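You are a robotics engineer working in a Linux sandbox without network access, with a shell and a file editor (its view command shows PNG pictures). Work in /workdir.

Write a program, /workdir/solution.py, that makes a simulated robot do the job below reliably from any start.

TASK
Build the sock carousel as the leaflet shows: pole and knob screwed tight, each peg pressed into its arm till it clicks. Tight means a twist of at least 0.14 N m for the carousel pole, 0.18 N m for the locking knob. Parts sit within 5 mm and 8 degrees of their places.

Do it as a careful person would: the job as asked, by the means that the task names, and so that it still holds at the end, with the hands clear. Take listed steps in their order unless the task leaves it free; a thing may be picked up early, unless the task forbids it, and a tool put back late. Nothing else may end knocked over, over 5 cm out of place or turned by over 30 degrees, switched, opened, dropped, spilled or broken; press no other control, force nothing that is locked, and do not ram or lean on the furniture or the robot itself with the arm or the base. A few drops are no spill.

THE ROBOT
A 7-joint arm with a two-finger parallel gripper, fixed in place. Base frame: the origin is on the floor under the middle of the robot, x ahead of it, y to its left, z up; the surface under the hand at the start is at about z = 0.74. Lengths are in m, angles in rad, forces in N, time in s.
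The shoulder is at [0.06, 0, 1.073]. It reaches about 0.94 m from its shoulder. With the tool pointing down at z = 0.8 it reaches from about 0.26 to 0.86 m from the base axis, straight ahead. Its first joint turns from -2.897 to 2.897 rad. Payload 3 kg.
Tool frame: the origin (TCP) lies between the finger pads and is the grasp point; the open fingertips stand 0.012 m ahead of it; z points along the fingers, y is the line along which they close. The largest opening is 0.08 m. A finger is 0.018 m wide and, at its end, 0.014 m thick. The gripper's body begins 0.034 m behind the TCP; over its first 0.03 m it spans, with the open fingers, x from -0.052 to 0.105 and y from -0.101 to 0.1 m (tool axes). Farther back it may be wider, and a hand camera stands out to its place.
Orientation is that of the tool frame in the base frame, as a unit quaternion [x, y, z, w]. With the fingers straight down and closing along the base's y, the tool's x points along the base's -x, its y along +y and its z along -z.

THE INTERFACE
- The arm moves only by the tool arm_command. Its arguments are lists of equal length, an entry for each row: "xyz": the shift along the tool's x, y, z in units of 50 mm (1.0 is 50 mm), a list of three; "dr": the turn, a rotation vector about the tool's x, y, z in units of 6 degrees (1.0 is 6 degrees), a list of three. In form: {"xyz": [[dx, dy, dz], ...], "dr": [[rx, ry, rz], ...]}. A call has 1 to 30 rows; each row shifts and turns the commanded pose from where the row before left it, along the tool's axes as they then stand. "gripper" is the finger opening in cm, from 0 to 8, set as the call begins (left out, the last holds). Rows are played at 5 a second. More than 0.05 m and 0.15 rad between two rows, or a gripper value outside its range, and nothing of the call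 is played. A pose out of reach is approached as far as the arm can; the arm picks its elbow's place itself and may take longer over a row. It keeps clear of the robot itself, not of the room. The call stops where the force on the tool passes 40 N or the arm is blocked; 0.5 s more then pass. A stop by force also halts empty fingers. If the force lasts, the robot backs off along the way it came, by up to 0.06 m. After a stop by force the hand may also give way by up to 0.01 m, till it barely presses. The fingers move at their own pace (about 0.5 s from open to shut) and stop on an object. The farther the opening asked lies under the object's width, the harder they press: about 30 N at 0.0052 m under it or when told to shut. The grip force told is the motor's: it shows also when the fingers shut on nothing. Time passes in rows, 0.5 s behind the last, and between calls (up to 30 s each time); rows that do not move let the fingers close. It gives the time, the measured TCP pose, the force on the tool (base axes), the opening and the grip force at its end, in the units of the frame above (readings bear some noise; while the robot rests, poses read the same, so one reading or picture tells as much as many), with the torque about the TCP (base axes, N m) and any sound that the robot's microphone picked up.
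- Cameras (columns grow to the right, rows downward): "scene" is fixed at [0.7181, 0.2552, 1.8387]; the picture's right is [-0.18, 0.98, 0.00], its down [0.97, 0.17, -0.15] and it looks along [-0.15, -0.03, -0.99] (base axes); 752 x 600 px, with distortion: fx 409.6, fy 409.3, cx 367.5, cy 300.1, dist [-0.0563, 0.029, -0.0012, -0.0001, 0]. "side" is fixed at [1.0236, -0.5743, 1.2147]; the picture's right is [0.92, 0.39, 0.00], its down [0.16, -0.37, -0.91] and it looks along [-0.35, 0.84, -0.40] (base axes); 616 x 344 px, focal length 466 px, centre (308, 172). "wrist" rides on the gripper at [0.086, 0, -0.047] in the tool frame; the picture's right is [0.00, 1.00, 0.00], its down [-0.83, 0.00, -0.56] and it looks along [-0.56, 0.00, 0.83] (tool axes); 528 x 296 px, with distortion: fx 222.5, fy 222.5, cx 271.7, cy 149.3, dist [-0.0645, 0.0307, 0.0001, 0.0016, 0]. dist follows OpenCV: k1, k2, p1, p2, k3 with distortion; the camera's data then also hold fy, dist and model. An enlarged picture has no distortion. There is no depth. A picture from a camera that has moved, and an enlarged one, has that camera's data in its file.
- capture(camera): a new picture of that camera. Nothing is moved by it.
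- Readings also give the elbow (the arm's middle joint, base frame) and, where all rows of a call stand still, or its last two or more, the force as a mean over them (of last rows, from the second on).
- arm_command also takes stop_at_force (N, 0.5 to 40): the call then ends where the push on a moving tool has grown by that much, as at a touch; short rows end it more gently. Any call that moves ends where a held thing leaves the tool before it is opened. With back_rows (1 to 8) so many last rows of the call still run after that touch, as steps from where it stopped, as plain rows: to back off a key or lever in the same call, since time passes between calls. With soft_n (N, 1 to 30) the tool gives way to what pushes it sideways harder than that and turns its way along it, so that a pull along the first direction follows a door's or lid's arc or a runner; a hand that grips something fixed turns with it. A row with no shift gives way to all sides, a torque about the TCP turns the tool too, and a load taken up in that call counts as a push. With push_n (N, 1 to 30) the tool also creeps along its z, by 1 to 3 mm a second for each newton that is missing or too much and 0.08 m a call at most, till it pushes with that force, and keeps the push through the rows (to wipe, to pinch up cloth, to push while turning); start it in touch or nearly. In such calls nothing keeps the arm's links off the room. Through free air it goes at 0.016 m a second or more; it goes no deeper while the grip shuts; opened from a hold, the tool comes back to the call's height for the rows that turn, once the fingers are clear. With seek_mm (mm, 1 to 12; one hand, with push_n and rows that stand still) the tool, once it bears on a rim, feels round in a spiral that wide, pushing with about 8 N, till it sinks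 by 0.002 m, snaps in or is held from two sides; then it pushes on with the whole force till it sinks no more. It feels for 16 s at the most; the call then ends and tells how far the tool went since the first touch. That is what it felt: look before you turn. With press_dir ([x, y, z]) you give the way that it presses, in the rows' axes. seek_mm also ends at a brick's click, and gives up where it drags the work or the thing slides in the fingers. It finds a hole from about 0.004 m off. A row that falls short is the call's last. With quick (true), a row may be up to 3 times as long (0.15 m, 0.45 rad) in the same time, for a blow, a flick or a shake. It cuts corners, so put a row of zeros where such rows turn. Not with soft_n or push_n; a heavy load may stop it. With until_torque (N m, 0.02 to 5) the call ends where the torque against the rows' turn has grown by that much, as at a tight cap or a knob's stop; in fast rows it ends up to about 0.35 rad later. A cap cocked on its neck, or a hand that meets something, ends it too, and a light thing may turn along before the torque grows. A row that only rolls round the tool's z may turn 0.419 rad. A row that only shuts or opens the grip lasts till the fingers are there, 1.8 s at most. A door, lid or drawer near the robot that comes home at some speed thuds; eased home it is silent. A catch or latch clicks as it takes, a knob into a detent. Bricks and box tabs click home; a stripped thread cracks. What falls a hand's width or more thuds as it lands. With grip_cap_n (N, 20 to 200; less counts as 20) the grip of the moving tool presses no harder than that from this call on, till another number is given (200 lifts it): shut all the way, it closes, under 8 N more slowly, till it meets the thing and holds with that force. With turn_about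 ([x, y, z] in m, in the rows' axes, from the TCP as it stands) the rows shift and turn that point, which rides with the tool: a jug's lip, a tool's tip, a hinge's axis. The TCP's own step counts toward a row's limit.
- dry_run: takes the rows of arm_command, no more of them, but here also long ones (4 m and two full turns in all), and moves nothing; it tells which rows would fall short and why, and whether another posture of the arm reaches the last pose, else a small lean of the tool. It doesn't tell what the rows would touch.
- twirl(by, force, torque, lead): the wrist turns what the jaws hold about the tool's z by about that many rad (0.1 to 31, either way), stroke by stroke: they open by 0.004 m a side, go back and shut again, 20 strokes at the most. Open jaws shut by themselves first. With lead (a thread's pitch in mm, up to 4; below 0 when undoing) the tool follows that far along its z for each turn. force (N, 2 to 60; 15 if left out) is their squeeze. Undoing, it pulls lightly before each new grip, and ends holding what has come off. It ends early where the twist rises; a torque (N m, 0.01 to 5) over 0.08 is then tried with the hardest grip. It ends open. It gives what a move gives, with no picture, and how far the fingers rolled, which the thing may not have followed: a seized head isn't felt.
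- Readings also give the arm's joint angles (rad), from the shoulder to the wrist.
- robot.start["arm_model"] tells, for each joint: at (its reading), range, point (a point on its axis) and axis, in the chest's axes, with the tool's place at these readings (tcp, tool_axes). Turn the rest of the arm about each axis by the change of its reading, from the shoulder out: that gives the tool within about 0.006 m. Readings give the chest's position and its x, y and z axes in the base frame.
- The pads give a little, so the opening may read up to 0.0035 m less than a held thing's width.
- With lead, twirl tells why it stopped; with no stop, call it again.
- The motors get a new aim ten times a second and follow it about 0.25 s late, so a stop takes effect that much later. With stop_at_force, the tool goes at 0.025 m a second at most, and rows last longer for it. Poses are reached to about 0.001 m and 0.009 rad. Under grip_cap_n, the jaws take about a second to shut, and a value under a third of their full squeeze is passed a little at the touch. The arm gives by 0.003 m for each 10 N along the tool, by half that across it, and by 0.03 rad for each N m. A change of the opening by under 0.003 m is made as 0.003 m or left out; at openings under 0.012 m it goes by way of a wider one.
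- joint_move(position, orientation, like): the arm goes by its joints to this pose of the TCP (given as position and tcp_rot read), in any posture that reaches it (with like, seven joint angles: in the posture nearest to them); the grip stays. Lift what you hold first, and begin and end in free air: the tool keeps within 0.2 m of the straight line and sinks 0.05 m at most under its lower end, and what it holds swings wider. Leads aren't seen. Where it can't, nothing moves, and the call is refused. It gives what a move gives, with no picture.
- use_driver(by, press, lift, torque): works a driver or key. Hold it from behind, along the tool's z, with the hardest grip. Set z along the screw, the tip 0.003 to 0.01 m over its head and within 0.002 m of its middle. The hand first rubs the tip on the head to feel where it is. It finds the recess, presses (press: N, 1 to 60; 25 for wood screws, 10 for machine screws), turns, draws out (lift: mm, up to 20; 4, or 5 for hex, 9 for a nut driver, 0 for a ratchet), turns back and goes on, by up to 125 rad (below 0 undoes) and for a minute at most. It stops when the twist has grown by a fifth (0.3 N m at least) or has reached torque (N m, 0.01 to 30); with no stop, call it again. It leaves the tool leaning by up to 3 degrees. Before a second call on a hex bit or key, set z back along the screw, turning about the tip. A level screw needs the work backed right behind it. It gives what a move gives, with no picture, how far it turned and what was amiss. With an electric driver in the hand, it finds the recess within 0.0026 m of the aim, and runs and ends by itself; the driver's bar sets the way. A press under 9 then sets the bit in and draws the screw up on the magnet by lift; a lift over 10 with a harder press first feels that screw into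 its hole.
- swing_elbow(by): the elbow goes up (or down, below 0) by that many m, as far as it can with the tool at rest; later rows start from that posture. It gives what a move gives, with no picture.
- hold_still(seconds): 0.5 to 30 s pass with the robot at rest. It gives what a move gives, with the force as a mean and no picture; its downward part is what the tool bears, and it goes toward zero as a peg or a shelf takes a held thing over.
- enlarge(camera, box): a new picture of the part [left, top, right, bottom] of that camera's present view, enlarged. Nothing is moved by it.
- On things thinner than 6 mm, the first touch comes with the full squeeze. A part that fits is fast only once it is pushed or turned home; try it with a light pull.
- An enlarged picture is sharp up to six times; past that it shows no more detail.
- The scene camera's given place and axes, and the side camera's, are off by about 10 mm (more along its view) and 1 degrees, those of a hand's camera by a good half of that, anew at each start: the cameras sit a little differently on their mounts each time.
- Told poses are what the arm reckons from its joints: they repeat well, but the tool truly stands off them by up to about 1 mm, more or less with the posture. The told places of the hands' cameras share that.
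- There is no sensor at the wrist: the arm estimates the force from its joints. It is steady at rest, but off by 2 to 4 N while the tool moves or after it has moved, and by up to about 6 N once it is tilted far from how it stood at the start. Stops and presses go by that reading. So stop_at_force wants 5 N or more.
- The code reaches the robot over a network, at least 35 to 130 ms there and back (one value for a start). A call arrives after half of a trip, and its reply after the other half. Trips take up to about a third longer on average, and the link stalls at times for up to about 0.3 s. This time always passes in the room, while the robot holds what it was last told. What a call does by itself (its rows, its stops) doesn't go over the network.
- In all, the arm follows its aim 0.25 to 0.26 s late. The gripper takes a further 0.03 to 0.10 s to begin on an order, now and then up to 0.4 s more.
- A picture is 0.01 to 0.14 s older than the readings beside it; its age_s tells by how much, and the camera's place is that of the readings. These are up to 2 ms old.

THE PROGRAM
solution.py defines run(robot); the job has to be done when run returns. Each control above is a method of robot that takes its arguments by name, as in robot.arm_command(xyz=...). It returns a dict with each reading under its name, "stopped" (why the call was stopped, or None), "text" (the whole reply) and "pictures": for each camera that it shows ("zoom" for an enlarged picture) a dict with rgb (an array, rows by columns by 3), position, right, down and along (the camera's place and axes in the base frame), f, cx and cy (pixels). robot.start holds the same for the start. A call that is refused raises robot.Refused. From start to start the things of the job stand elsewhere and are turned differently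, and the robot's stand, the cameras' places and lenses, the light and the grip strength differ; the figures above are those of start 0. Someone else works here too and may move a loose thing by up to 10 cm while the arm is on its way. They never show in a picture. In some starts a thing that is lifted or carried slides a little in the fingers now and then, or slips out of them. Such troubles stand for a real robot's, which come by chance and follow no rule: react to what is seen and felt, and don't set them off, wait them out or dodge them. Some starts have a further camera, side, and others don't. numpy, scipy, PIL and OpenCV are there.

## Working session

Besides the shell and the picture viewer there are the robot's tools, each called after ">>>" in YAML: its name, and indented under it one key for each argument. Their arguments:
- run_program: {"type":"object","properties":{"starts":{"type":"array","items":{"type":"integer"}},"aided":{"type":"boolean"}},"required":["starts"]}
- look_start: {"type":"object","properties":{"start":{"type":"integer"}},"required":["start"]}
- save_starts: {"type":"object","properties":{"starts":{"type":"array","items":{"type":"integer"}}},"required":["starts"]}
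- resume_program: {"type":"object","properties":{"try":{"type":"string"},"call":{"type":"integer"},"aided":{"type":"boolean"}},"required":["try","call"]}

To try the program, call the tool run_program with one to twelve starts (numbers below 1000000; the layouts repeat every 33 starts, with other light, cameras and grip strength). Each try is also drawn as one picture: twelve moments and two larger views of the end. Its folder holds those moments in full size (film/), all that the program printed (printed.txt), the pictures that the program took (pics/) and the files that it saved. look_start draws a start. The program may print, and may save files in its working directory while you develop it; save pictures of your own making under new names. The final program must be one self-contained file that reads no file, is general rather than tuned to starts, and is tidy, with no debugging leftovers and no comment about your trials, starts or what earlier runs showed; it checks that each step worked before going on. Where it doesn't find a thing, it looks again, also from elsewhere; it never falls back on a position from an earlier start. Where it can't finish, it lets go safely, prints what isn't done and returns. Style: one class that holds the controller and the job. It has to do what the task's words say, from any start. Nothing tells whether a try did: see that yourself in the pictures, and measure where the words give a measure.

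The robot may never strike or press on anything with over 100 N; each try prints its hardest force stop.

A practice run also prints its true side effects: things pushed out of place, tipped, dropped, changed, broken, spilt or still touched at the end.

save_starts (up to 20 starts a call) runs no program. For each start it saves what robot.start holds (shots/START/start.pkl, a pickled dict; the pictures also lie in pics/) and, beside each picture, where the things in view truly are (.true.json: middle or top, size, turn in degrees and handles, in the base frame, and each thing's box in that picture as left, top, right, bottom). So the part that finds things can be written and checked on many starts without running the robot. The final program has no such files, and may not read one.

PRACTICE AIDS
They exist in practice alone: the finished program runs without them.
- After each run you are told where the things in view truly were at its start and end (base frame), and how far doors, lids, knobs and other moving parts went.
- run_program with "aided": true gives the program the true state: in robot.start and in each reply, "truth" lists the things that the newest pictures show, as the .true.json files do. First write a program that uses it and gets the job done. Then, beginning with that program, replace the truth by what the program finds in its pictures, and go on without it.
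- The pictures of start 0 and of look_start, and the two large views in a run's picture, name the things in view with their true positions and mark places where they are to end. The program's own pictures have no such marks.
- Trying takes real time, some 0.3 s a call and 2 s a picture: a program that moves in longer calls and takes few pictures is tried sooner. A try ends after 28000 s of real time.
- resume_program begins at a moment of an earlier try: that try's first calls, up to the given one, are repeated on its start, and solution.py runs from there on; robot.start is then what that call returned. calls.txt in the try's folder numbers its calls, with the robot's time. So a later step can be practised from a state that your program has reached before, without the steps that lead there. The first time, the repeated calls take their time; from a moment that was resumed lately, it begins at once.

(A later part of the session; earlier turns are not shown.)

```bash
cd /workdir && cat src/70_job.py
```

```text
    # ------------------------------------------------------------ handling parts

    def approach(self, kind):
        """Goes to where the way to a part begins, and plans anew after a close look until the plan holds."""
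        view = None
        for looks in range(6):
            self.search(kind)
            if self.rack_is_under_arms() and self.failures < 4:
                self.return_tray()
            plan = self.plan(kind) or self.draw_tray(kind) and self.plan(kind) or self.plan_shove(kind)
            if not plan:
                for thing in self.wanted(kind):
                    self.forget(thing)
                raise RuntimeError(f'the hand does not get at the {kind}')
            thing, start = plan.thing, plan.path[-1]
            near = np.linalg.norm(start[:3, 3] - self.aim[:3, 3]) < 0.025 and np.linalg.norm(turn_between(start, self.aim)) < 25 * DEG
            self.grip(plan.opening)
            if not (near and thing.view is view):
                self.travel(start)
            if near and thing.view is view or looks == 5:
                self.settle(start, MM)
                return plan
            view = self.look(self.middle(thing), 0.1 if kind in ('pole', 'arm') else 0.055)
            self.observe(view, [kind])

    def feel_along(self, path):
        """Goes gently along a path from its last pose to its first, and back out if it is held up."""
        for k in reversed(range(len(path) - 1)):
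            self.follow([path[k]], step=0.01, stop_at_force=9)
            if np.linalg.norm(self.tool[:3, 3] - path[k][:3, 3]) > 3 * MM:
                self.follow(path[k + 1:], step=0.02)
                raise RuntimeError('the fingers met something')

    def pick(self, kind):
        """Takes a part, and returns the socket that the grasp was chosen for."""
        plan = self.approach(kind)
        thing = plan.thing
        if not plan.socket:
            self.feel_along(plan.path)
            self.follow(plan.path[1:], step=0.005)
            self.forget(thing)
            raise RuntimeError(f'the {kind} had to be pushed free')
        thing.misses.append(plan.path[0])
        self.feel_along(plan.path)
        self.grip(0)
        under, over = (3.5 * MM, 1.2 * MM) if plan.width > 11.5 * MM and not plan.rough else (4 * MM, 4 * MM)
        if not (5 * MM if plan.rough else plan.width - under) < self.reply['opening'] < plan.width + over:
            self.grip(plan.opening)
            self.follow(plan.path[1:])
            raise RuntimeError(f'the fingers did not close on the {kind}')
        thing.in_hand = inverse(self.tool) @ plan.path[0] @ plan.in_hand
        thing.in_hand[1, 3] = plan.in_hand[1, 3]
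        thing.gripped, thing.setbacks, thing.rough = thing.in_hand, 0, plan.rough
        thing.width, thing.opening, self.held = plan.width, self.reply['opening'], thing
        self.move(*plan.path[1:], step=0.01, stop_at_force=15)
        return plan.socket

    def draw_tray(self, kind):
        """At a long reach the hand has to slant, and the rack is in its way: slides the peg tray nearer. Returns whether it did."""
        tray = self.known('peg tray')[0]
        far = any(np.linalg.norm(self.middle(thing)[:2]) > 0.78 for thing in self.wanted(kind))
        if self.tray_home is not None or not self.open_sockets(kind) or not far:
            return False
        beside = self.obstacles([thing for thing in self.others(tray) if not self.lies_in(tray, thing)])
        way, length = -np.sign(tray.pose[:2, 0] @ tray.pose[:2, 3]) * tray.pose[:3, 0], 0
        cloud = apply(tray.pose, SHAPES[tray.kind].cloud[::5])
        while length < 0.085 and beside.query(cloud + (length + 0.01) * way)[0].min() > 0.012:
            length += 0.01
        home = tray.pose
        for part in (1, 0.7, 0.4):
            path = length * part > 0.015 and self.slide_path(tray, shifted(home, length * part * way))
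            if path:
                self.tray_home = home
                self.slide(tray, path)
                return True
        return False

    def rack_is_under_arms(self):
        """Whether all the pegs that are left stand under the carousel's arms because their tray was drawn near."""
        return self.tray_home is not None and self.open_sockets('peg') and all(
            not lying(peg) and self.from_foot(self.middle(peg)) < 0.2 for peg in self.wanted('peg'))

    def return_tray(self):
        """Slides the peg tray back to where it stood."""
        tray = self.known('peg tray')[0]
        path = self.slide_path(tray, self.tray_home)
        if path:
            self.slide(tray, path)
        if np.linalg.norm((tray.pose - self.tray_home)[:2, 3]) > 0.015 or np.linalg.norm(turn_between(tray.pose, self.tray_home)) > 8 * DEG:
            raise RuntimeError('the peg tray is not back in its place')
        self.tray_home = None

    def lies_in(self, tray, thing):
        return not thing.attached and np.all(np.abs(apply(inverse(tray.pose), self.middle(thing))[:2]) < SHAPES[tray.kind].corners.max(0)[:2])

    def slide_path(self, tray, goal):
        """The easiest path that takes the tray by its rack to the goal pose, last pose first; or None."""
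        holds = [pose(np.array([x, RACK_LINE, 53]) * MM, facing_down(azimuth, pitch * DEG))
                 for x in range(-100, 101, 25) for azimuth in (0, np.pi) for pitch in (0, 20, -20, 40)]
        paths = [[backed(goal @ hold), goal @ hold, tray.pose @ hold, backed(tray.pose @ hold)] for hold in holds]
        k = self.easiest(paths, 0.045, self.obstacles(self.others(tray)), [3 * abs(hold[0, 3]) for hold in holds])[1]
        return None if k is None else paths[k]

    def slide(self, tray, path):
        """Slides the tray with what lies in it along the path, and looks where it all has come to."""
        self.grip(0.045)
        self.travel(path[3])
        self.feel_along(path[2:])
        self.grip(0)
        before = self.tool
        if abs(self.reply['opening'] - 0.0225) < 4 * MM:
            self.follow([path[1]], step=0.005, swing=0.03, stop_at_force=20)
            motion = pose(self.tool[:3, 3] * (1, 1, 0), about_z(bearing(self.tool[:3, 1]) - bearing(before[:3, 1]))) @ pose(-before[:3, 3] * (1, 1, 0))
            for thing in [thing for thing in self.things if self.lies_in(tray, thing)]:
                thing.pose = motion @ thing.pose
        self.grip(0.045)
        self.follow([backed(self.aim)], step=0.02)
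        self.look_over(tray)

    def fit_held(self, view):
        """Measures how the held part sits in the fingers: as it was gripped, or else having slid or swung."""
        thing, frame = self.held, self.tool @ pose(rotation=turn(90 * DEG * X))
        views = [view] + ([self.look(self.tool[:3, 3], 1)] if thing.kind in ('pole', 'arm') else [])

        def swung(angle, shift, spin, reach):
            thing.pose = self.tool @ pose(rotation=turn(angle * DEG * Y)) @ thing.gripped
            result = self.fit([thing], views, shift, (1, 1.5), spin, reach, frame)
            return Record(match=result.match, pose=result.motion @ thing.pose)

        best, is_peg = swung(0, (1.5, 1.2, 0.5), 3, 3), thing.kind == 'peg'
        options = [swung(angle, (1.5, 1.2, 0.5), 4, 4) for angle in (8, -8, 17, -17, 27, -27, 38, -38) if is_peg]
        options += [swung(0, (6, 6, 0.7), 12, 12)] if best.match < 0.8 else []
        other = max(options, key=lambda option: option.match, default=best)
        if other.match > best.match + (0.04 if is_peg else 0.08):
            best = other
        if best.match < (0.72 if is_peg else 0.62):
            thing.setbacks += 1
            raise RuntimeError(f'the {thing.kind} is not seen in the fingers')
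        thing.pose, thing.in_hand = best.pose, inverse(self.tool) @ best.pose

    def well_held(self):
        """Whether the held part is fit to go on as it is held. If not, it is laid down and taken anew."""
        return not self.held.rough and self.held.setbacks < 3 and abs(self.reply['opening'] - self.held.opening) < 2 * MM

    def fit_base(self, base, view, needed=True):
        """Measures where the part of the carousel is that takes the next part."""
        least = (0.7 if self.held.kind == 'arm' else 0.55) - 0.025 * min(self.failures, 5)
        for slack in (1.5, 5) if needed else (1,):
            if base.kind == 'arm':
                result, moved = self.fit([base], [view], (slack, slack, slack / 2), 1, 1, 3 * slack, base.pose @ pose(RING_RADIUS * X)), [base]
            else:
                spin = 2 * slack if base.kind == 'hub' else 0.01
                result, moved = self.fit([base], [view], (slack, slack, 0.3), 0.01, spin, 2 * slack, base.pose), self.carousel()
            if result.match > least and result.count > 20:
                for thing in moved:
                    thing.pose = result.motion @ thing.pose
                return
        if needed:
            self.locate_carousel()
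            raise RuntimeError(f'the {base.kind} is not seen in its place')

    def seated_tool(self, placing):
        """The tool's pose that puts the held part, as it now sits in the fingers, into its socket."""
        thing, seat = self.held, self.seat(placing.socket)
        if placing.socket.spins > 1:
            axes = placing.tool[:3, :3] @ thing.in_hand[:3, :3]
            seat = pose(seat[:3, 3], least_turn(axes[:, 2], Z) @ axes)
        return seat @ inverse(thing.in_hand)

    def lower(self, goal, beyond):
        """Goes down to goal, and that far beyond, till the touch. Returns how high over goal it ends."""
        self.follow([shifted(goal, -beyond * Z)], step=0.005, stop_at_force=7)
        return self.tool[2, 3] - goal[2, 3]

    def line_up(self, placing):
        """Brings the held part over its socket and lines it up by sight. Returns the tool's pose that seats it."""
        thing, base, join = self.held, placing.socket.base, JOINS[self.held.kind]
        in_sight = self.in_sight(base, shifted(placing.tool, (join.depth + 15 * MM) * Z))
        if not in_sight:
            mouth = apply(placing.seat, join.nose + join.depth * Z)
            self.view_from(mouth, 0.17, like=placing.tool)
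            self.fit_base(base, self.look(mouth, 0.07))
        path = [shifted(self.seated_tool(placing), (join.depth + gap) * Z) for gap in (15 * MM, HOVER)]
        self.travel(path[1])
        self.feel_along(path)
        for gap, tolerance in ((8 * MM, 3 * MM), (3 * MM, 0.35 * MM)):
            view = self.look(apply(thing.pose, join.nose), 0.06)
            self.fit_held(view)
            self.fit_base(base, view, in_sight)
            goal = self.seated_tool(placing)
            self.settle(shifted(goal, (join.depth + gap) * Z), tolerance)
        return goal

    def insert(self, placing):
        """Lets the held part go in its socket, feeling for the hole if need be; lifts it clear if that fails."""
        thing, beyond = self.held, 0 if self.held.kind == 'peg' else 3 * MM
        thing.setbacks, self.clicks = thing.setbacks + 1, 0
        try:
            goal = self.line_up(placing)
            if self.lower(goal, beyond) > 3.5 * MM:
                down = (self.aim[:3, :3].T @ -Z).tolist()
                self.command([(0, 0, 0)] * 2, [(0, 0, 0)] * 2, push_n=6, seek_mm=min(2 + thing.setbacks, 4), press_dir=down)
                strayed, goal[:2, 3] = np.linalg.norm((self.tool - goal)[:2, 3]) > 4.5 * MM, self.tool[:2, 3]
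                if strayed or self.lower(goal, beyond) > 3.5 * MM:
                    raise RuntimeError(f'the {thing.kind} does not go in')
        except RuntimeError:
            rise = placing.tool[2, 3] + placing.socket.depth + HOVER - self.aim[2, 3]
            self.follow([shifted(self.aim, max(0, rise) * Z)], step=0.005)
            if self.held:
                raise
            self.grip(0.08)  # it has slipped out, and may have dropped into its socket
        else:
            self.release()

    def release(self):
        thing, self.held = self.held, None
        self.grip(thing.width + RELEASE)
        self.follow([backed(self.tool)], step=0.02)
        return thing

    def put_down(self, placing=None):
        """Lays the held part down, on any free place unless one is given."""
        placing = placing or self.first_placing(self.resting_places(self.held, {}))
        if not placing:
            raise RuntimeError(f'there is nowhere to put the {self.held.kind}')
        self.travel(shifted(placing.tool, (placing.socket.depth + HOVER) * Z))
        self.lower(placing.tool, 0)
        thing = self.release()
        thing.misses = []
        if placing.socket.righting:
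            self.forget(thing)

    def attach(self, kind):
        """Brings one part of that kind into its socket, by way of a new grasp if need be."""
        for _ in range(4):
            sockets = [] if self.held else [self.pick(kind)]
            placing = self.first_placing([socket for socket in sockets + self.open_sockets(kind) if not socket.base or self.well_held()])
            if placing and placing.socket.base:
                thing = self.held
                self.insert(placing)
                self.check_seated(thing, placing.socket)
                self.sockets = [socket for socket in self.sockets if socket is not placing.socket]
                return self.add_to_carousel(thing)
            self.put_down(placing)
        raise RuntimeError(f'the {kind} could not be brought to the carousel')

    def first_placing(self, sockets):
        thing, obstacles = self.held, self.obstacles()
        return next(filter(None, (self.placing(thing.in_hand, thing.width, socket, obstacles) for socket in sockets)), None)

    def check_seated(self, thing, socket):
        """Looks whether the part that was let go has stayed in its socket."""
        seat = self.seat(socket)
        if thing.kind == 'arm':
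            seat = seat @ pose(25 * MM * X, turn(3.5 * DEG * Y)) @ pose(-25 * MM * X)
        elif thing.kind == 'hub':
            seat = pose(seat[:3, 3], about_z(bearing(thing.pose[:3, 0])))
        elif thing.kind == 'peg':
            seat = pose(seat[:3, 3] - 13.5 * MM * Z, thing.pose[:3, :3])
        else:
            seat = pose(seat[:3, 3])
        thing.pose, thing.socket = seat, socket
        if not self.is_in_place(thing, 0.55):
            self.forget(thing)
            raise RuntimeError(f'the {thing.kind} has not stayed in its place')

    def is_in_place(self, thing, fair):
        """Whether a part shows in its socket: clearly from here, or else fairly once the carousel is found anew."""
        base, before = thing.socket.base, inverse(thing.socket.base.pose) @ thing.pose
        for slack, least in ((1, 0.7), (2.5, fair)):
            if slack > 1:
                self.locate_carousel()
                thing.pose = base.pose @ before
            views = [self.look(self.middle(thing), 0.07)]
            if thing.kind == 'arm':
                result = self.fit([thing], views, slack, 2, 4, 15, thing.pose)
            elif thing.kind == 'peg':
                result = self.fit([thing], views, (slack, slack, 6), 2 * slack, 2, 6)
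            else:
                result = self.fit([thing], views, slack, 0.3 * slack, 2 * slack, 6)
            if result.match > least:
                thing.pose = result.motion @ thing.pose
                return True
        return False

    def add_to_carousel(self, base):
        """Counts the thing as part of the carousel and opens the sockets that it has."""
        self.things = self.others(base) + [base]
        base.attached, base.fast, base.turns = True, base.kind in ('foot', 'hub', 'arm'), THREAD_TURNS.get(base.kind)
        for kind, join in JOINS.items():
            for k in range(5 if kind == 'arm' else 1) if join.base == base.kind else ():
                yaw = bearing(base.pose[:3, 3]) + HUB_YAW - bearing(base.pose[:3, 0]) if kind == 'hub' else k * 72 * DEG
                self.sockets.append(Record(kind=kind, base=base, seat=pose(join.seat, about_z(yaw)), depth=join.depth, spins=join.spins, cost=0))

    def locate_carousel(self):
        """Finds the carousel anew, for it may have been shifted or turned."""
        foot, parts = self.known('foot')[0], self.carousel()
        centre, poses = foot.pose[:3, 3], [thing.pose for thing in parts]
        self.view_from(centre + 0.08 * Z, 0.38, unit(0.45 * heading(bearing(centre)) - Z))
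        view = self.look(centre + 0.08 * Z, 0.21)
        camera, depth = self.camera(view), depth_map(view, self.bodies(view, self.others(*parts)))
        spotted = max(spot(view, camera, evidence(view, 'foot', camera), depth, STANCES['foot'][0], self.ground),
                      key=lambda guess: guess[0], default=(0, foot.pose))[1][:3, 3]
        places = [centre] + [np.append(spotted[:2], TABLE)] * int(np.linalg.norm((spotted - centre)[:2]) > 0.01)
        best = 0.4, np.eye(4)
        for place, spin in itertools.product(places, np.arange(-36, 36, 12) * DEG if self.known('hub', True) else [0]):
            guess = pose(place, about_z(spin)) @ pose(-centre)
            for thing, T in zip(parts, poses):
                thing.pose = guess @ T
            result = self.fit([thing for thing in parts if thing.kind in ('foot', 'hub', 'arm')], [view], (6, 6, 0.1), 0.01, 4, 15, pose(place))
            if result.match - 0.1 * abs(spin) > best[0]:
                best = result.match - 0.1 * abs(spin), result.motion @ guess
        for thing, T in zip(parts, poses):
            thing.pose = best[1] @ T

    # ------------------------------------------------------------ fastening

    def reach_over(self, thing, height, opening, pitches=(0,), stroke=0.0):
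        """Goes to just short of a point on the thing's axis, with room to turn by stroke there. Returns the tool's axes."""
        point = thing.pose[:3, 3] + height * Z
        tools = [[pose(point, facing_down(azimuth - part * stroke, pitch * DEG)) for part in (0, 0.5, 1)]
                 for azimuth in np.arange(0, 360, 15) * DEG for pitch in pitches]
        nearness = [0.03 * np.linalg.norm(turn_between(self.aim, path[0])) ** 2 for path in tools]
        paths = [[backed(path[0]), *path, backed(path[-1])] for path in tools]
        k = self.easiest(paths, opening, self.obstacles(self.others(thing)), nearness)[1]
        if k is None:
            raise RuntimeError(f'the {thing.kind} is out of reach')
        self.grip(opening)
        self.travel(paths[k][0])
        return tools[k][0][:3, :3]

    def measure(self, thing, height):
        """Refits a part of the carousel that is being screwed down. Returns how high it stands over the table."""
        view = self.look(thing.pose[:3, 3] + height * Z, 0.06)
        for slack in (2, 7):
            result = self.fit([thing], [view], (slack, slack, 2.5), 0.01, 0.01, 2 * slack)
            if result.match > 0.55:
                for part in self.carousel():
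                    part.pose = shifted(part.pose, result.values[:3] * (1, 1, part is thing))
                return thing.pose[2, 3] - TABLE
        self.locate_carousel()
        raise RuntimeError(f'the {thing.kind} is not seen on the carousel')

    def straddle(self, thing, height, opening):
        """Lowers the open fingers round a part that is to be turned from above. Returns the tool's pose there."""
        axes = self.reach_over(thing, height, opening, stroke=2.6)
        self.measure(thing, height)
        goal = pose(thing.pose[:3, 3] + height * Z, axes)
        self.settle(shifted(goal, 0.025 * Z), 2 * MM)
        if self.lower(goal, 0) > 3 * MM:
            raise RuntimeError(f'the fingers do not get round the {thing.kind}')
        self.settle(goal, 0.6 * MM)
        return goal

    def twirl(self, thing, height, opening, **options):
        """Spins a part down its thread from above. Returns whether the twist rose."""
        goal = self.straddle(thing, height, opening)
        reply = self.note(self.robot.twirl(lead=THREAD_PITCH, **options))
        self.aim = self.tool
        thing.pose = shifted(thing.pose, (self.tool[2, 3] - goal[2, 3]) * Z)
        self.grip(opening)
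        self.move(shifted(self.aim, RETREAT * Z))
        thing.turns -= abs(reply['fingers rolled']) / (2 * np.pi)
        return 'rose to the torque' in reply['text'] or 'too hard' in reply['text']

    def screw_pole(self, pole):
        """Spins the pole down by its spindle to just short of the thread's end, and tightens it by its wider collar."""
        for spare in (0, 0, 0.3, 0.6, 1.5):
            while pole.turns > 0.1:
                if self.twirl(pole, 0.152, 0.026, by=2 * np.pi * (pole.turns - 0.05), force=15):
                    break
            if self.tighten_pole(pole):
                pole.pose[2, 3] = TABLE + 30 * MM
                return
            pole.turns = spare
        raise RuntimeError('the pole does not turn tight')

    def tighten_pole(self, pole, stroke=51 * DEG, step=3 * DEG):
        """One stroke about the pole with a slanted grip on its collar. Returns whether the twist rose well above the bare hand's."""
        axes = self.reach_over(pole, 0.119, 0.05, (50, 55), stroke + 4 * step)
        self.measure(pole, 0.119)
        centre = pole.pose[:3, 3] + 0.119 * Z
        self.move(backed(pose(centre, axes), 2 * MM), step=0.01, stop_at_force=9)
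        twists, tight = [], False
        for count in range(1, int(stroke / step) + 5):
            self.move(backed(pose(centre, about_z(-count * step) @ axes), 2 * MM))
            twists.append(self.reply['wrist_torque'][2])
            if count == 4:
                self.grip(0)
            tight = count >= 8 and np.mean(twists[-4:]) > np.mean(twists[:4]) + 0.22
            if tight:
                break
        self.grip(0.05)
        self.follow([backed(self.aim)])
        return tight

    def screw_knob(self, knob):
        """Spins the knob down until it turns no further at well over the twist that is asked for, and snugs it up."""
        for _ in range(8):
            by = 2 * np.pi * min(abs(knob.turns) + 0.08, 4.9)
            if self.tight_bearing is None and self.twirl(knob, 0.019, 0.052, by=by, force=12, torque=0.3) and knob.turns < 0.5:
                for arm in self.known('arm', True):
                    arm.pose = pose(arm.pose[:3, 3] * (1, 1, 0) + (TABLE + 156.8 * MM) * Z, about_z(bearing(arm.pose[:3, 0])) @ turn(1.5 * DEG * Y))
                self.locate_carousel()
                self.tight_bearing = self.hub_bearing()
            if self.tight_bearing is not None:
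                return self.snug_up(knob)
        raise RuntimeError('the knob does not turn tight')

    def hub_bearing(self):
        return bearing(self.known('hub', True)[0].pose[:3, 0])

    def snug_up(self, knob):
        """The pole may have been turned back a little: a firm stroke on the knob takes both threads to their ends, where the fingers slip."""
        stroke = 15 * DEG + max(0, wrapped(self.hub_bearing() - self.tight_bearing))
        self.straddle(knob, 0.019, 0.052)
        self.grip(0)
        self.follow([self.aim @ pose(rotation=about_z(stroke))], swing=0.03)
        self.grip(0.052)
        self.move(shifted(self.aim, RETREAT * Z))
        self.locate_carousel()
        self.tight_bearing = self.hub_bearing()

    def press_peg(self, peg):
        """Presses the peg down with the shut fingertips till it clicks, but not so far that the carousel tips."""
        axes = self.reach_over(peg, 0.072, 0, (0, 15, -15, 30, -30))
        goal = pose(apply(peg.pose, 0.06 * Z) - 0.012 * axes[:, 2], axes)
        self.settle(shifted(goal, 0.01 * Z), MM)
        touch = self.lower(goal, 0.02) + goal[2, 3]
        for depth in [5 * MM] + 16 * [2 * MM]:
            self.command([-depth * axes[2]])
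            self.aim = shifted(self.aim, -depth * Z)
            if self.clicks or self.reply['wrist_force'][2] > min(28 + 3 * self.failures, 35) or self.tool[2, 3] < touch - 9 * MM:
                break
        self.move(shifted(goal, 0.03 * Z), step=0.008)
        self.locate_carousel()
        if not self.clicks:
            raise RuntimeError('the peg does not click')
        # A sideways push on an arm can turn the pole back.
        self.known('knob', True)[0].fast = wrapped(self.hub_bearing() - self.tight_bearing) < 1.5 * DEG

    def fasten(self, part):
        """Makes a part fast. If that keeps failing and the part is not there, its socket counts as open again."""
        if self.failures > 1 and not self.is_in_place(part, 0.4):
            self.sockets = [socket for socket in self.sockets if socket.base is not part] + [part.socket]
            return self.forget(part)
        {'pole': self.screw_pole, 'knob': self.screw_knob, 'peg': self.press_peg}[part.kind](part)
        part.fast = True

    # ------------------------------------------------------------ the whole job

    def persist(self, step, tries):
        """Runs a step, and again where it goes wrong."""
        for self.failures in range(tries):
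            try:
                return step()
            except (RuntimeError, self.robot.Refused) as error:
                reason = error
        raise RuntimeError(reason)

    def missing(self):
        """The kinds of the parts that are still to be fitted and made fast, in the leaflet's order."""
        return [kind for kind, count in PART_COUNTS.items() for _ in range(count - sum(part.fast for part in self.known(kind, True)))]

    def advance(self):
        """Does the next step: makes fast the part that was last put on, or else puts on the next.

        Before the first arm goes on, pegs that the arms would shut in are laid within easy reach.
        """
        kind = self.missing()[0]
        for part in self.known(kind, True):
            if not part.fast:
                return self.fasten(part)
        if self.held and self.held.kind != kind:
            self.put_down()
        elif kind == 'arm' and not self.held and not self.open_sockets('peg') and self.wanted('peg') and self.early_tries:
            self.early_tries -= 1
            self.pick('peg')
        else:
            self.attach(kind)

    def build(self):
        try:
            while self.missing():
                self.persist(self.advance if self.carousel() else self.survey, 12)
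            print('The carousel is built.')
        except RuntimeError as error:
            print(f'The carousel is not finished, for {error}. Still to be fitted: {", ".join(self.missing())}.')
        self.withdraw()

    def withdraw(self):
        """Puts down what is still held, puts the peg tray back if it was moved, and takes the hand clear."""
        try:
            if self.held:
                self.persist(self.put_down, 2)
        except RuntimeError:
            self.held = None
            self.lower(self.aim, self.aim[2, 3] - TABLE - 0.02)
            self.grip(0.08)
        try:
            if self.tray_home is not None:
                self.persist(self.return_tray, 4)
        except RuntimeError as error:
            print(f'The place is not tidied, for {error}.')
        self.follow([shifted(self.aim, 0.1 * Z)])
```

```bash
cd /workdir && cat src/00_head.py src/50_robot.py
```

```text
"""Builds the sock carousel: pole, hub, five arms, knob, five pegs.

Parts are found by their colours and measured by fitting their shapes to the edges in the pictures.
Grasps are chosen by a search that checks reach and clearance; every step is checked before the next.
"""
import itertools
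from types import SimpleNamespace as Record

import cv2
import numpy as np
from scipy.optimize import least_squares
from scipy.spatial import ConvexHull, cKDTree
from scipy.spatial.transform import Rotation

MM = 0.001
DEG = np.pi / 180
X, Y, Z = np.eye(3)
TABLE = 0.74
TRAY_FLOOR = TABLE + 4 * MM



# ---------------------------------------------------------------- the job

FIXTURES = ('peg tray', 'arm tray', 'foot', 'leaflet')
PART_COUNTS = {'pole': 1, 'hub': 1, 'arm': 5, 'knob': 1, 'peg': 5}
SEARCH_ORDER = ('hub', 'knob', 'peg', 'arm', 'pole')
THREAD_PITCH, THREAD_TURNS = 1.25, {'pole': 4, 'knob': 6}
LEAST_GAP = 0.5 * MM
HUB_YAW = 44 * DEG  # from straight away from the robot to a slot
# How each part goes on: onto what, where it is let go in that thing's axes, how far it goes in before that,
# the point of it that goes in first, and in how many turns about its axis it may stand.
JOINS = {kind: Record(base=base, seat=np.array(seat) * MM, depth=depth * MM, nose=np.array(nose) * MM, spins=spins)
         for kind, base, seat, depth, nose, spins in (
             ('pole', 'foot', (0, 0, 35), 7, (0, 0, 0), 24), ('hub', 'pole', (0, 0, 121.3), 50.7, (0, 0, 0), 5),
             ('arm', 'hub', (0, 0, 5), 22, (20, 0, 0), 1), ('knob', 'hub', (0, 0, 33.5), 17.2, (0, 0, 0), 24),
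             ('peg', 'arm', (RING_RADIUS / MM, 0, -22), 32, (0, 0, 0), 24))}


class CarouselBuilder:
    """Drives the robot through the leaflet's steps. A step that goes wrong raises RuntimeError and is tried again."""

    def __init__(self, robot):
        self.robot = robot
        self.things = []
        self.sockets = []
        self.held = None
        self.clicks = 0
        self.searches = 0
        self.failures = 0
        self.early_tries = 5
        self.tray_home = None
        self.tight_bearing = None
        self.last_seen = None
        self.fallen = set()
        self.camera_error = np.eye(4)
        self.note(robot.start)
        self.aim = self.tool
        self.wide = make_view(robot.start['pictures']['wrist'])
        self.mount = inverse(self.tool) @ self.wide.told

    # ------------------------------------------------------------ what is known

    def note(self, reply):
        self.reply = reply
        self.tool = pose(reply['position'], Rotation.from_quat(reply['tcp_rot']).as_matrix())
        self.joints = np.array(reply['joint angles'])
        self.clicks += any('snap' in line or 'click' in line for line in reply['text'].splitlines() if 'heard' in line)
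        if self.held:
            self.held.pose = self.tool @ self.held.in_hand
        return reply

    def known(self, kind, attached=None):
        return [thing for thing in self.things if thing.kind == kind and attached in (None, thing.attached)]

    def others(self, *things):
        return [other for other in self.things if not any(other is thing for thing in things)]

    def carousel(self):
        return [thing for thing in self.things if thing.attached]

    def forget(self, thing):
        self.things = self.others(thing)
        self.last_seen = self.middle(thing)
        self.fallen.add(thing.kind)

    @staticmethod
    def middle(thing):
        return apply(thing.pose, SHAPES[thing.kind].cloud.mean(0))

    def whim(self, count):
        """Random costs that grow with each failure in a row, so that a step is tried in another way."""
        return 0.3 * min(self.failures, 6) * np.random.default_rng(self.failures).random(count)

    def ground(self, points):
        """The height of the table, a tray's floor or the foot under points; infinite out of the workspace."""
        distance = np.linalg.norm(points[:, :2], axis=1)
        height = np.where((distance > 0.22) & (distance < 1.25), TABLE, np.inf)
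        for tray in self.known('arm tray') + self.known('peg tray'):
            inside = np.abs(apply(inverse(tray.pose), points)[:, :2]) < SHAPES[tray.kind].corners.max(0)[:2]
            height[inside.all(1)] = TRAY_FLOOR
        for foot in self.known('foot'):
            distance = np.linalg.norm(points[:, :2] - foot.pose[:2, 3], axis=1)
            height = np.where(distance < 0.08, TABLE + np.interp(distance, (0.02, 0.08), (0.02, 0.012)), height)
        return height

    def obstacles(self, things=None, around=None):
        """The things' surface points as a search tree; given a point, only those that matter near it."""
        points = np.vstack([np.zeros((1, 3))] + [apply(thing.pose, SHAPES[thing.kind].cloud)
                                                 for thing in (self.things if things is None else things) if thing is not self.held])
        if around is not None:
            points = points[(np.linalg.norm(points - around, axis=1) < 0.28) | (points[:, 2] > TABLE + 0.1) | (points[:, 2] == 0)]
        return cKDTree(points)

    @staticmethod
    def room(tool, opening, obstacles, joints=None, cap=5 * MM):
        """The least gap, up to cap, between the hand (and, given the joints, the arm) and the obstacles."""
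        gap = hand_distance((obstacles.data - tool[:3, 3]) @ tool[:3, :3], opening, cap)
        if joints is not None:
            balls = apply(pose(*link_frames(joints)[4]), FOREARM[:, :3])
            swayed = balls + SWAY[:, None, None] * heading(bearing(balls[0]) + np.pi / 2)
            gap = min(gap, (np.minimum(obstacles.query(swayed)[0], balls[:, 2] - TABLE - 0.025) - FOREARM[:, 3]).min())
        return gap

    def load(self):
        """Points of the held part in the tool's axes."""
        return apply(self.held.in_hand, SHAPES[self.held.kind].cloud[::8]) if self.held else np.zeros((1, 3))

    def leeway(self, tool, obstacles, joints):
        """The least gap, up to 3 cm, between the robot with its load and the obstacles."""
        return min(self.room(tool, self.reply['opening'], obstacles, joints, 0.03), obstacles.query(apply(tool, self.load()))[0].min())

    def above_ground(self, tools, points):
        """For each tool pose, the height over the ground of the lowest of the points that ride with it."""
        placed = points @ tools[:, :3, :3].transpose(0, 2, 1) + tools[:, None, :3, 3]
        ground = np.minimum(self.ground(placed.reshape(-1, 3)), TABLE + 0.02).reshape(placed.shape[:2])
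        return (placed[..., 2] - ground).min(1)

    # ------------------------------------------------------------ moving

    def command(self, shifts=((0, 0, 0),), turns=((0, 0, 0),), **options):
        reply = self.robot.arm_command(xyz=(np.array(shifts) / 0.05).tolist(), dr=(np.array(turns) / (6 * DEG)).tolist(), **options)
        self.note(reply)
        if reply['stopped'] or 'push_n' in options:
            self.aim = self.tool
        if self.held and reply['opening'] < 2.5 * MM:
            lost, self.held = self.held, None
            self.forget(lost)
            raise RuntimeError(f'the {lost.kind} is not in the fingers')
        return reply

    def follow(self, path, step=0.045, swing=0.14, **options):
        """Plays straight moves through the poses. Returns whether the last was reached without a stop."""
        shifts, turns, start = [], [], self.aim
        for goal in path:
            shift, spin = goal[:3, 3] - start[:3, 3], turn_between(start, goal)
            count = int(max(np.linalg.norm(shift) / step, np.linalg.norm(spin) / swing)) + 1
            shifts += [shift @ start[:3, :3] @ turn(spin * k / count) / count for k in range(count)]
            turns += [spin / count] * count
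            start = goal
        self.aim = start
        for k in range(0, len(shifts), 30):
            if self.command(shifts[k:k + 30], turns[k:k + 30], **options)['stopped']:
                return False
        if np.linalg.norm(self.tool[:3, 3] - start[:3, 3]) > 8 * MM or np.linalg.norm(turn_between(self.tool, start)) > 3 * DEG:
            self.aim = self.tool
            return False
        return True

    def move(self, *path, **options):
        if not self.follow(path, **options):
            raise RuntimeError('the hand was stopped on its way')

    def trim(self):
        """In free air, corrects the aim by half its gap to the measured pose; the other half is taken for friction."""
        self.aim = nudged(self.aim, 0.5 * np.append(apply(inverse(self.aim), self.tool[:3, 3]), turn_between(self.aim, self.tool)))

    def settle(self, goal, tolerance=0.35 * MM):
        """Moves to goal through free air and takes out what the arm's friction leaves of the way."""
        for _ in range(4):
            self.move(goal)
            self.trim()
            if np.linalg.norm(goal[:2, 3] - self.tool[:2, 3]) < tolerance:
                break

    def grip(self, opening):
        if abs(min(opening, 0.08) - self.reply['opening']) > MM:
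            self.command(gripper=100 * min(opening, 0.08))

    def route(self, goal, height):
        """A way to goal that crosses over at no less than height, as tool poses with their postures."""
        ends = [shifted(T, max(0, height - T[2, 3]) * Z) for T in (self.aim, goal)]
        (last,), (cost,) = best_postures(ends[1])
        if np.isinf(cost):
            return None
        options = postures(ends[0][None], 200)[0]
        first = options[np.nan_to_num(((options - self.joints) ** 2).sum(1), nan=99).argmin()]
        if np.isnan(first).any():  # the arm is too stretched to rise
            first, ends[0] = self.joints, self.aim
        count = int(np.abs(last - first).max() / 0.06) + 2
        sweep = np.linspace(first, last, count)
        way = [(pose(p, R), q) for p, R, q in zip(*link_frames(sweep)[-1], sweep)]
        rises = [[(shifted(T, lift * Z), None) for lift in np.arange(0, (end - T)[2, 3], 0.02)] for T, end in zip((self.aim, goal), ends)]
        return rises[0] + way + rises[1][::-1] + [(goal, None)]

    def travel(self, goal):
        """Goes to goal by the lowest way that keeps the hand, the arm and what is held clear of everything."""
        self.raise_elbow()
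        obstacles, riding, best = self.obstacles(), np.vstack([self.load(), hand_corners(self.reply['opening'])]), None
        for height in TABLE + np.array([0, 0.12, 0.18, 0.24, 0.3, 0.36, 0.44]):
            way = self.route(goal, height)
            if way is None:
                continue
            tools = np.array([T for T, _ in way])
            gaps = np.minimum([self.leeway(T, obstacles, q) for T, q in way], self.above_ground(tools, riding) / 1.5)
            across = np.array([q is not None for _, q in way])
            away = np.linalg.norm(tools[:, None, :3, 3] - tools[[0, -1], :3, 3], axis=2)
            wanted = np.minimum(np.where(across, 0.025, 0.004), (gaps[[0, -1]] - 1.5 * MM + 0.3 * away).min(1))
            lack = (wanted - gaps).max()
            if best is None or lack < best[0]:
                best = lack, tools, across
            if lack <= 0:
                break
        if best is None or best[0] > 15 * MM:
            self.back_off(obstacles)
            raise RuntimeError('there is no free way for the hand')
        _, tools, across = best
        crossing = tools[across]
        if self.follow([crossing[0], *self.thinned(crossing), goal]):
            return self.trim()
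        if self.reply['stopped'] and 'force' in self.reply['stopped']:
            raise RuntimeError('the hand met something')
        self.follow([shifted(self.aim, max(0, TABLE + 0.4 - self.aim[2, 3]) * Z)])
        self.jump(shifted(goal, max(0, TABLE + 0.38 - goal[2, 3]) * Z))
        self.move(goal)

    def back_off(self, obstacles):
        """Takes the hand a short way in the direction that leaves it the most room."""
        ways = [0.05 * unit(heading(angle) + rise * Z) for angle in np.arange(0, 360, 30) * DEG for rise in (0, 1)]
        paths = [[shifted(self.aim, part * way) for part in (0.15, 0.3, 0.5, 0.75, 1)] for way in ways]
        paths = [path for path in paths if np.isfinite(best_postures(path[-1])[1][0])]
        gaps = np.array([[self.leeway(T, obstacles, None) for T in path] for path in paths])
        if paths:
            self.follow(paths[(3 * gaps.min(1) + gaps.mean(1)).argmax()][-1:], step=0.01, stop_at_force=9)

    @staticmethod
    def thinned(path):
        """As few of the poses as keep each step within about one row."""
        kept = [path[0]]
        for here, after in zip(path[1:-1], path[2:]):
            if np.linalg.norm(after[:3, 3] - kept[-1][:3, 3]) > 0.044 or np.linalg.norm(turn_between(kept[-1], after)) > 0.135:
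                kept.append(here)
        return kept[1:] + [path[-1]]

    def jump(self, goal):
        joints, cost = best_postures(goal)
        if np.isinf(cost[0]):
            raise RuntimeError('that pose is out of reach')
        self.note(self.robot.joint_move(position=goal[:3, 3].tolist(), like=joints[0].tolist(),
                                        orientation=Rotation.from_matrix(goal[:3, :3]).as_quat().tolist()))
        self.aim = goal

    def raise_elbow(self):
        """Brings the elbow back up where turning the wrist has swung it out."""
        if abs(self.joints[2] - best_postures(self.aim)[0][0, 2]) > 0.7:
            self.note(self.robot.swing_elbow(by=0.3))
            self.aim = self.tool
```

```bash
cd /workdir && cat src/60_plan.py
```

```text
    # ------------------------------------------------------------ planning

    def clearance(self, path, opening, obstacles, joints=()):
        """The hand's least gap along straight moves through the poses, and the arm's at those with joints given."""
        def stations():
            yield path[0], None
            yield from zip(path, joints)
            for start, end in zip(path, path[1:]):
                way = start[:3, 3] - end[:3, 3]
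                for part in np.linspace(0, 1, int(np.linalg.norm(way) / (8 * MM)) + 1, endpoint=False):
                    yield shifted(end, part * way), None

        gap = np.inf
        for tool, posture in stations():
            gap = min(gap, self.room(tool, opening, obstacles, posture))
            if gap < LEAST_GAP:
                break
        return gap

    def easiest(self, paths, opening, obstacles, extra=0.0, most_lean=0.35):
        """The cost and the index of the path (a list of tool poses) with the least strain and slant that is clear."""
        paths, best = np.array(paths), (np.inf, None)
        costs = awkwardness(paths[:, 0], most_lean) + extra + self.whim(len(paths))
        costs[self.above_ground(paths[:, 0], hand_corners(opening)) < LEAST_GAP] = np.inf
        usable = np.flatnonzero(np.isfinite(costs))
        if not len(usable):
            return best
        joints, strains = best_postures(paths[usable], 64)
        joints, costs = joints.reshape(len(usable), -1, 7), costs[usable] + strains.reshape(len(usable), -1).max(1)
        costs[np.abs(np.diff(joints[..., 6], axis=1)).max(1, initial=0) > 1.5] = np.inf
        for k in np.argsort(costs):
            if costs[k] >= best[0]:
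                break
            gap = self.clearance(paths[usable[k]], opening, obstacles, joints[k])
            if gap >= LEAST_GAP and costs[k] + tightness(gap) < best[0]:
                best = costs[k] + tightness(gap), usable[k]
        return best

    @staticmethod
    def seat(socket):
        """The pose in which a part is let go in the socket."""
        if socket.base is None:
            return socket.seat
        T = socket.base.pose @ socket.seat
        return pose(T[:3, 3], about_z(bearing(T[:3, 0])))

    def placing(self, in_hand, width, socket, obstacles):
        """The best way to bring a part that is held like that into the socket, or None."""
        if not socket.base and socket.righting:
            return self.righting(in_hand, width, socket, obstacles)
        drops = np.repeat([0] if socket.base else [0, 3 * MM, 7 * MM], socket.spins)
        seats = [shifted(self.seat(socket), drop * Z) @ pose(rotation=about_z(2 * np.pi * k / socket.spins)) for k, drop in enumerate(drops)]
        tools = np.array(seats) @ inverse(in_hand)
        paths = [[T, backed(T), T, shifted(T, (socket.depth + HOVER) * Z)] for T in tools]
        cost, k = self.easiest(paths, min(width + RELEASE, 0.08), obstacles, 200 * drops)
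        if k is None:
            return None
        if socket.base:
            nose = apply(inverse(self.mount) @ in_hand, JOINS[socket.kind].nose - [0 * Z, 10 * MM * Z])
            cost += 1.5 * np.any(np.abs(pixels(self.wide, nose) - self.wide.size / 2) > self.wide.size / 2 - 10)
        return Record(cost=cost + socket.cost, socket=socket, tool=tools[k], seat=seats[k])

    def righting(self, in_hand, width, place, obstacles):
        """Like placing, for an overturned part: it is let go low and as nearly upright as can be, to topple the rest of the way."""
        shape, is_arm, opening = SHAPES[place.kind], place.kind == 'arm', min(width + RELEASE, 0.08)
        angles = itertools.product(range(0, 360, 30), range(-60, 61, 10), (-60, 60) if is_arm else (0,))
        tools = np.array([pose(rotation=facing_down(*np.array(triple) * DEG)) for triple in angles])
        turned, middle = tools @ in_hand, np.append(shape.cloud.mean(0), 1)
        tools[:, :, 3] += place.seat @ middle - turned @ middle
        heights = self.above_ground(tools, apply(in_hand, shape.corners))
        drops = np.maximum(1.5 * MM, 12 * MM + heights - self.above_ground(tools, hand_corners(opening)))
        tools[:, 2, 3] += drops - heights
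        extra = 3 * np.arccos(0.999 * turned[:, 2, 2]) + 70 * drops + 4 * is_arm * (1 - turned[:, :3, 0] @ place.seat[:3, 0])
        cost, k = self.easiest([[T, backed(T), T, shifted(T, (place.depth + HOVER) * Z)] for T in tools], opening, obstacles, extra, 1)
        return None if k is None else Record(cost=cost / 2 + place.cost, socket=place, tool=tools[k], seat=tools[k] @ in_hand)

    def grasps(self, thing, neighbours, rough=False):
        """The grasps of a thing that are not plainly blocked, cheapest first, with what it takes to check them further."""
        grasps = make_grasps(thing.kind, thing.pose, rough)
        tools, costs = grasps.tools, grasps.costs + awkwardness(grasps.tools) + 0.4 * len(thing.misses)
        costs += np.minimum(0.4, 5 * np.linalg.norm(tools[:, :2, 3] - self.aim[:2, 3], axis=1))
        costs += 0.06 * (3 - np.einsum('nij,ij->n', tools[:, :3, :3], self.aim[:3, :3]))
        for miss in thing.misses:
            costs += (np.einsum('nij,ij->n', tools[:, :3, :3], miss[:3, :3]) > 2.9) & (np.abs(tools - miss)[:, :3, 3].max(1) < 8 * MM)
        for width in np.unique(grasps.widths):
            some = np.flatnonzero((grasps.widths == width) & np.isfinite(costs))
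            costs[some[self.above_ground(tools[some], hand_corners(width + 5 * MM)) < LEAST_GAP]] = np.inf
        grasps.beside = self.obstacles(neighbours, thing.pose[:3, 3])
        others, top = grasps.beside.data, apply(thing.pose, SHAPES[thing.kind].corners)[:, 2].max()
        grasps.around = self.obstacles([thing, *neighbours], thing.pose[:3, 3])
        grasps.overhead = cKDTree(np.vstack([others[others[:, 2] > top + 4 * MM], np.zeros(3)]))
        order, near = np.argsort(costs)[:np.isfinite(costs).sum()], grasps.around.query_ball_point(self.middle(thing), 0.14)
        for point in grasps.around.data[np.random.default_rng(0).permutation(near)[:200]]:
            local = np.einsum('ni,nij->nj', point - tools[order, :3, 3], tools[order, :3, :3])
            order = order[~inside_hand(local, grasps.widths[order] + 5 * MM)]
        grasps.thing, grasps.costs, grasps.order, grasps.strains, grasps.ways = thing, costs, order, {}, {}
        return grasps

    def grasp_strain(self, grasps, k):
        """The arm's strain in a grasp; infinite if the hand has no room there, open or shut."""
        if k not in grasps.strains:
            tool, opening, grasps.strains[k] = grasps.tools[k], grasps.widths[k] + 5 * MM, np.inf
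            if opening < 0.08 and self.room(tool, opening, grasps.around) >= LEAST_GAP:
                gap = self.room(tool, opening - 6 * MM, grasps.beside)
                (joints,), (cost,) = best_postures(tool, 64)
                if np.isfinite(cost) and min(gap, self.room(tool, opening, grasps.around, joints)) >= LEAST_GAP:
                    grasps.strains[k] = cost + tightness(gap)
        return grasps.strains[k]

    def way_out(self, grasps, k):
        """The best clear path from a grasp up into the open, which also serves to get there; or None."""
        if k in grasps.ways:
            return grasps.ways[k]
        thing, tool, best = grasps.thing, grasps.tools[k], None
        ahead, exits = unit(np.cross(tool[:3, 1], Z)), [(0, [0.06 * Z])]
        if thing.kind == 'peg' and not lying(thing):
            exits += [(0.6 + abs(side), [0.052 * Z, side * ahead]) for side in (0.03, -0.03, 0.06, -0.06)]
        else:
            exits += [(0.3, [-0.04 * tool[:3, 2], 0.04 * Z])] * int(-0.99 < tool[2, 2] < -0.5)
            exits += [(0.6 + abs(side), [rise * Z, side * ahead, 0.06 * Z])
                      for side in (0.025, -0.025, 0.05, -0.05, 0.08, -0.08) for rise in (0.003, 0.011)]
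        load = apply(grasps.gripped[k], SHAPES[thing.kind].cloud[::4])
        for cost, steps in exits:
            if best and cost >= best.cost:
                break
            offsets = np.cumsum([np.zeros(3), *steps, 0.08 * Z], axis=0)
            swept = np.vstack([np.linspace(a, b, 12) for a, b in zip(offsets, offsets[1:])])
            path = [shifted(tool, offset) for offset in offsets]
            if grasps.overhead.query(load + swept[:, None], distance_upper_bound=4 * MM)[0].min() < 4 * MM:
                continue
            for spare, penalty in ((5, 0.7), (9, 0.25), (14, 0)):
                opening = min(grasps.widths[k] + spare * MM, 0.08)
                gap = self.clearance(path, opening, grasps.around)
                if min(gap, self.above_ground(tool[None], hand_corners(opening))[0]) < LEAST_GAP:
                    break
                if (not best or cost + penalty + tightness(gap) < best.cost) and np.isfinite(best_postures(path[:-1], 64)[1]).all():
                    best = Record(cost=cost + penalty + tightness(gap), path=path[:-1], opening=opening)
        grasps.ways[k] = best
        return best

    def best_plan(self, choices, sockets, placings, bound=12):
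        """The cheapest of the things' grasps that leads to one of the sockets; placings keeps what was worked out."""
        best, least = None, min((socket.cost for socket in sockets), default=np.inf)
        for grasps in choices:
            obstacles, enough = self.obstacles(self.others(grasps.thing)), len(placings) + 300
            for k in grasps.order:
                if grasps.costs[k] + least >= bound or best and overturned(grasps.thing) and len(placings) > enough:
                    break
                if grasps.costs[k] + self.grasp_strain(grasps, k) + least >= bound:
                    continue
                in_hand, cost = inverse(grasps.tools[k]) @ grasps.gripped[k], grasps.costs[k] + grasps.strains[k]
                for socket in sockets:
                    held = np.append(20 * in_hand[:3, 2 if socket.spins > 5 else 0:3], 250 * in_hand[:3, 3])
                    key = id(socket), tuple(np.rint(held).astype(int))
                    if cost + socket.cost >= bound:
                        continue
                    if key not in placings:
                        placings[key] = self.placing(in_hand, grasps.widths[k], socket, obstacles)
                    if not placings[key] or cost + placings[key].cost >= bound:
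                        continue
                    way = self.way_out(grasps, k)
                    if way and cost + placings[key].cost + way.cost < bound:
                        bound = cost + placings[key].cost + way.cost
                        best = Record(cost=bound, thing=grasps.thing, width=grasps.widths[k], rough=grasps.rough,
                                      in_hand=in_hand, opening=way.opening, path=way.path, socket=socket)
        return best

    def open_sockets(self, kind):
        """The sockets that wait for such a part, the farthest first."""
        waiting = [socket for socket in self.sockets if socket.kind == kind]
        return sorted(waiting, key=lambda socket: -np.linalg.norm(apply(self.seat(socket), 0.05 * X)[:2]))

    def from_foot(self, points):
        return np.linalg.norm((points - self.known('foot')[0].pose[:3, 3])[..., :2], axis=-1)

    def shut_in(self, points, margin=0.0):
        """Which points the carousel's arms make hard to get at: those under them, and those so far that the forearm lies low."""
        return (self.from_foot(points) < 0.19 + margin) | (np.linalg.norm(points[..., :2], axis=-1) > 0.9 - margin)

    def wanted(self, kind):
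        """The loose parts to choose from. Pegs are wanted before their turn only where they would stay shut in."""
        return [thing for thing in self.known(kind, False)
                if self.open_sockets(kind) or self.shut_in(self.middle(thing)) and (lying(thing) or self.tray_home is None)]

    def resting_places(self, thing, placings):
        """Free places to put a part down on, turned so that a new grasp takes it to the carousel."""
        fixed = [other for other in self.things if other.kind in ('foot', 'peg tray', 'arm tray')]
        outline = ConvexHull(np.vstack([apply(other.pose, SHAPES[other.kind].corners)[:, :2] for other in fixed]))
        spots = np.stack(np.meshgrid(*np.linspace(outline.min_bound, outline.max_bound, 60).T, [TABLE]), -1).reshape(-1, 3)
        spots[:, 2] = self.ground(spots)
        spots = spots[(spots[:, 2] <= TRAY_FLOOR) & ~(self.shut_in(spots, 0.04) & (thing.kind == 'peg'))]
        neighbours, cloud, places = self.others(thing), SHAPES[thing.kind].cloud, []
        points = self.obstacles(neighbours).data
        taken, tall = cKDTree(points[::2, :2]), cKDTree(points[points[:, 2] > TABLE + 0.03, :2])
        worth = 0.4 * np.minimum(tall.query(spots[:, :2])[0], 0.15) - 0.02 * np.linalg.norm(spots - thing.pose[:3, 3], axis=1)
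        worth -= 0.15 * np.abs(np.linalg.norm(spots[:, :2], axis=1) - 0.66)
        stances = [pose(rotation=about_z(yaw)) @ STANCES[thing.kind][0].rest for yaw in np.arange(0, 360, 30) * DEG]
        for turned in stances + [np.eye(4)] * int(thing.kind == 'pole' and not lying(thing)):
            covers = spots[:, None, :2] + apply(turned, cloud[::len(cloud) // 40])[:, :2]
            space = np.minimum(taken.query(covers, distance_upper_bound=0.05)[0].min(1), 0.05)
            inside = (covers @ outline.equations[:, :2].T + outline.equations[:, 2]).max((1, 2)) < 0
            merit = np.where(inside & (space > 8 * MM), worth + space, -np.inf)
            part = Record(kind=thing.kind, pose=shifted(turned, spots[merit.argmax()]), misses=[])
            if merit.max() < -1:
                continue
            if self.open_sockets(thing.kind):
                plan = self.best_plan([self.grasps(part, neighbours)], self.open_sockets(thing.kind), placings, 6)
            else:  # a peg that has to wait is best laid with its head towards the robot
                plan = Record(cost=0.4 * angle_between(part.pose[:2, 2], -part.pose[:2, 3]))
            if plan:
                places.append(Record(kind=thing.kind, base=None, seat=shifted(part.pose, 1.5 * MM * Z), depth=0.01, cost=plan.cost,
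                                     spins=24 if thing.kind == 'peg' and not lying(thing) else 1, righting=overturned(thing)))
        return sorted(places, key=lambda place: place.cost)[:3 if overturned(thing) else None]

    def possible(self, choices):
        """Those of the things' sets of grasps in which at least one grasp can be made."""
        return [grasps for grasps in choices if any(self.grasp_strain(grasps, k) < np.inf and self.way_out(grasps, k) for k in grasps.order)]

    def plan(self, kind):
        """Chooses a part and a grasp that leads straight to a socket, or else to a place for a new grasp; or None."""
        loose, placings, direct = self.wanted(kind), {}, None
        choices = [self.grasps(thing, self.others(thing)) for thing in loose if not overturned(thing)]
        for socket in self.open_sockets(kind):
            direct = self.best_plan(choices, [socket], placings, direct.cost if direct else 12) or direct
            if direct and (direct.cost < 3.2 or kind == 'peg' and not lying(direct.thing)):
                return direct
        lying_pegs = list(filter(lying, self.known('peg', False)))
        choices += [self.grasps(thing, self.others(thing), rough=True) for thing in loose if lying(thing) and kind != 'pole']
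        # Where there is no other way, the fingers may push lying pegs aside.
        choices = self.possible(choices) or self.possible([self.grasps(thing, self.others(thing, *lying_pegs)) for thing in loose])
        if not choices:
            return None
        places = [place for place in self.resting_places(choices[0].thing, placings) if not direct or place.cost < direct.cost - 1.5]
        return self.best_plan(choices, places, placings) or direct

    def plan_shove(self, kind):
        """A plan to push a part that no grasp reaches towards open ground, with the shut fingertips."""
        loose = [thing for thing in self.wanted(kind) if kind not in ('peg', 'pole') or lying(thing)]
        if not loose or not self.open_sockets(kind):
            return None
        thing = loose[self.failures % len(loose)]
        cloud, obstacles = apply(thing.pose, SHAPES[kind].cloud[::2]), self.obstacles(self.others(thing), thing.pose[:3, 3])
        points = obstacles.data[obstacles.data[:, 2] < TABLE + 0.1]
        low, tall = cKDTree(points[:, :2]), cKDTree(points[np.abs(points[:, 2] - TABLE) > 0.02, :2])
        strokes, best = [], None
        for (site, _, cost), angle in itertools.product(SITES[kind], np.arange(0, 360, 15) * DEG):
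            site = apply(thing.pose, np.array(site) * MM)
            carried = np.linalg.norm(cloud - site, axis=1) < 0.025
            for length in (0.01, 0.017, 0.026, 0.04):
                moved = cloud + length * heading(angle)
                cost += 15 * np.isfinite(obstacles.query(moved, distance_upper_bound=3 * MM)[0]).mean()
                moved = moved[carried, :2]
                space = np.minimum(low.query(moved)[0], 0.02) + np.interp(tall.query(moved)[0], (0, 0.04, 0.11), (0, 0.04, 0.06))
                strokes.append((cost + 200 * np.mean(2 * np.maximum(np.linalg.norm(moved, axis=1) - 0.9, 0) - space), site, angle, length))
        costs = np.array([stroke[0] for stroke in strokes]) + self.whim(len(strokes))
        for k in np.argsort(costs):
            if best and costs[k] + 1 >= best.cost:
                break
            paths = self.stroke_paths(cloud, *strokes[k][1:])
            extra, choice = self.easiest(paths, 0, obstacles) if paths else (np.inf, None)
            if costs[k] + extra < (best.cost if best else np.inf):
                best = Record(cost=costs[k] + extra, thing=thing, path=paths[choice], opening=0, socket=None)
        return best

    def stroke_paths(self, cloud, site, angle, length):
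        """Paths, last pose first, on which the shut fingertips meet a part near the site and push it on by length."""
        paths, way, steps = [], heading(angle), np.arange(-0.09, 0.01, 3 * MM)
        lane = cloud[np.abs((cloud - site) @ heading(angle + np.pi / 2)) < 0.025][::2]
        for skew, pitch, rise in itertools.product((0, 30, -30, 60, -60, 90, -90, 180), (0, 20, -20, 35, 45, 52), (-5, 0)):
            axes = facing_down(angle + skew * DEG, pitch * DEG)
            corners = hand_corners(0)[np.abs(hand_corners(0)[:, 2]) < 0.013] @ axes.T
            tool = pose(site - 8 * MM * axes[:, 2] * (1, 1, 0) + (rise * MM - corners[:, 2].min()) * Z, axes)
            local = apply(inverse(tool), lane - steps[:, None, None] * way)
            touches = inside_hand(local.reshape(-1, 3), 0).reshape(len(steps), -1).any(1)
            if touches.any() and not touches[0]:
                start, end = (shifted(tool, (steps[touches.argmax()] + extra) * way) for extra in (-9 * MM, length))
                paths.append([end, start, backed(start, 0.06)])
        return paths
```

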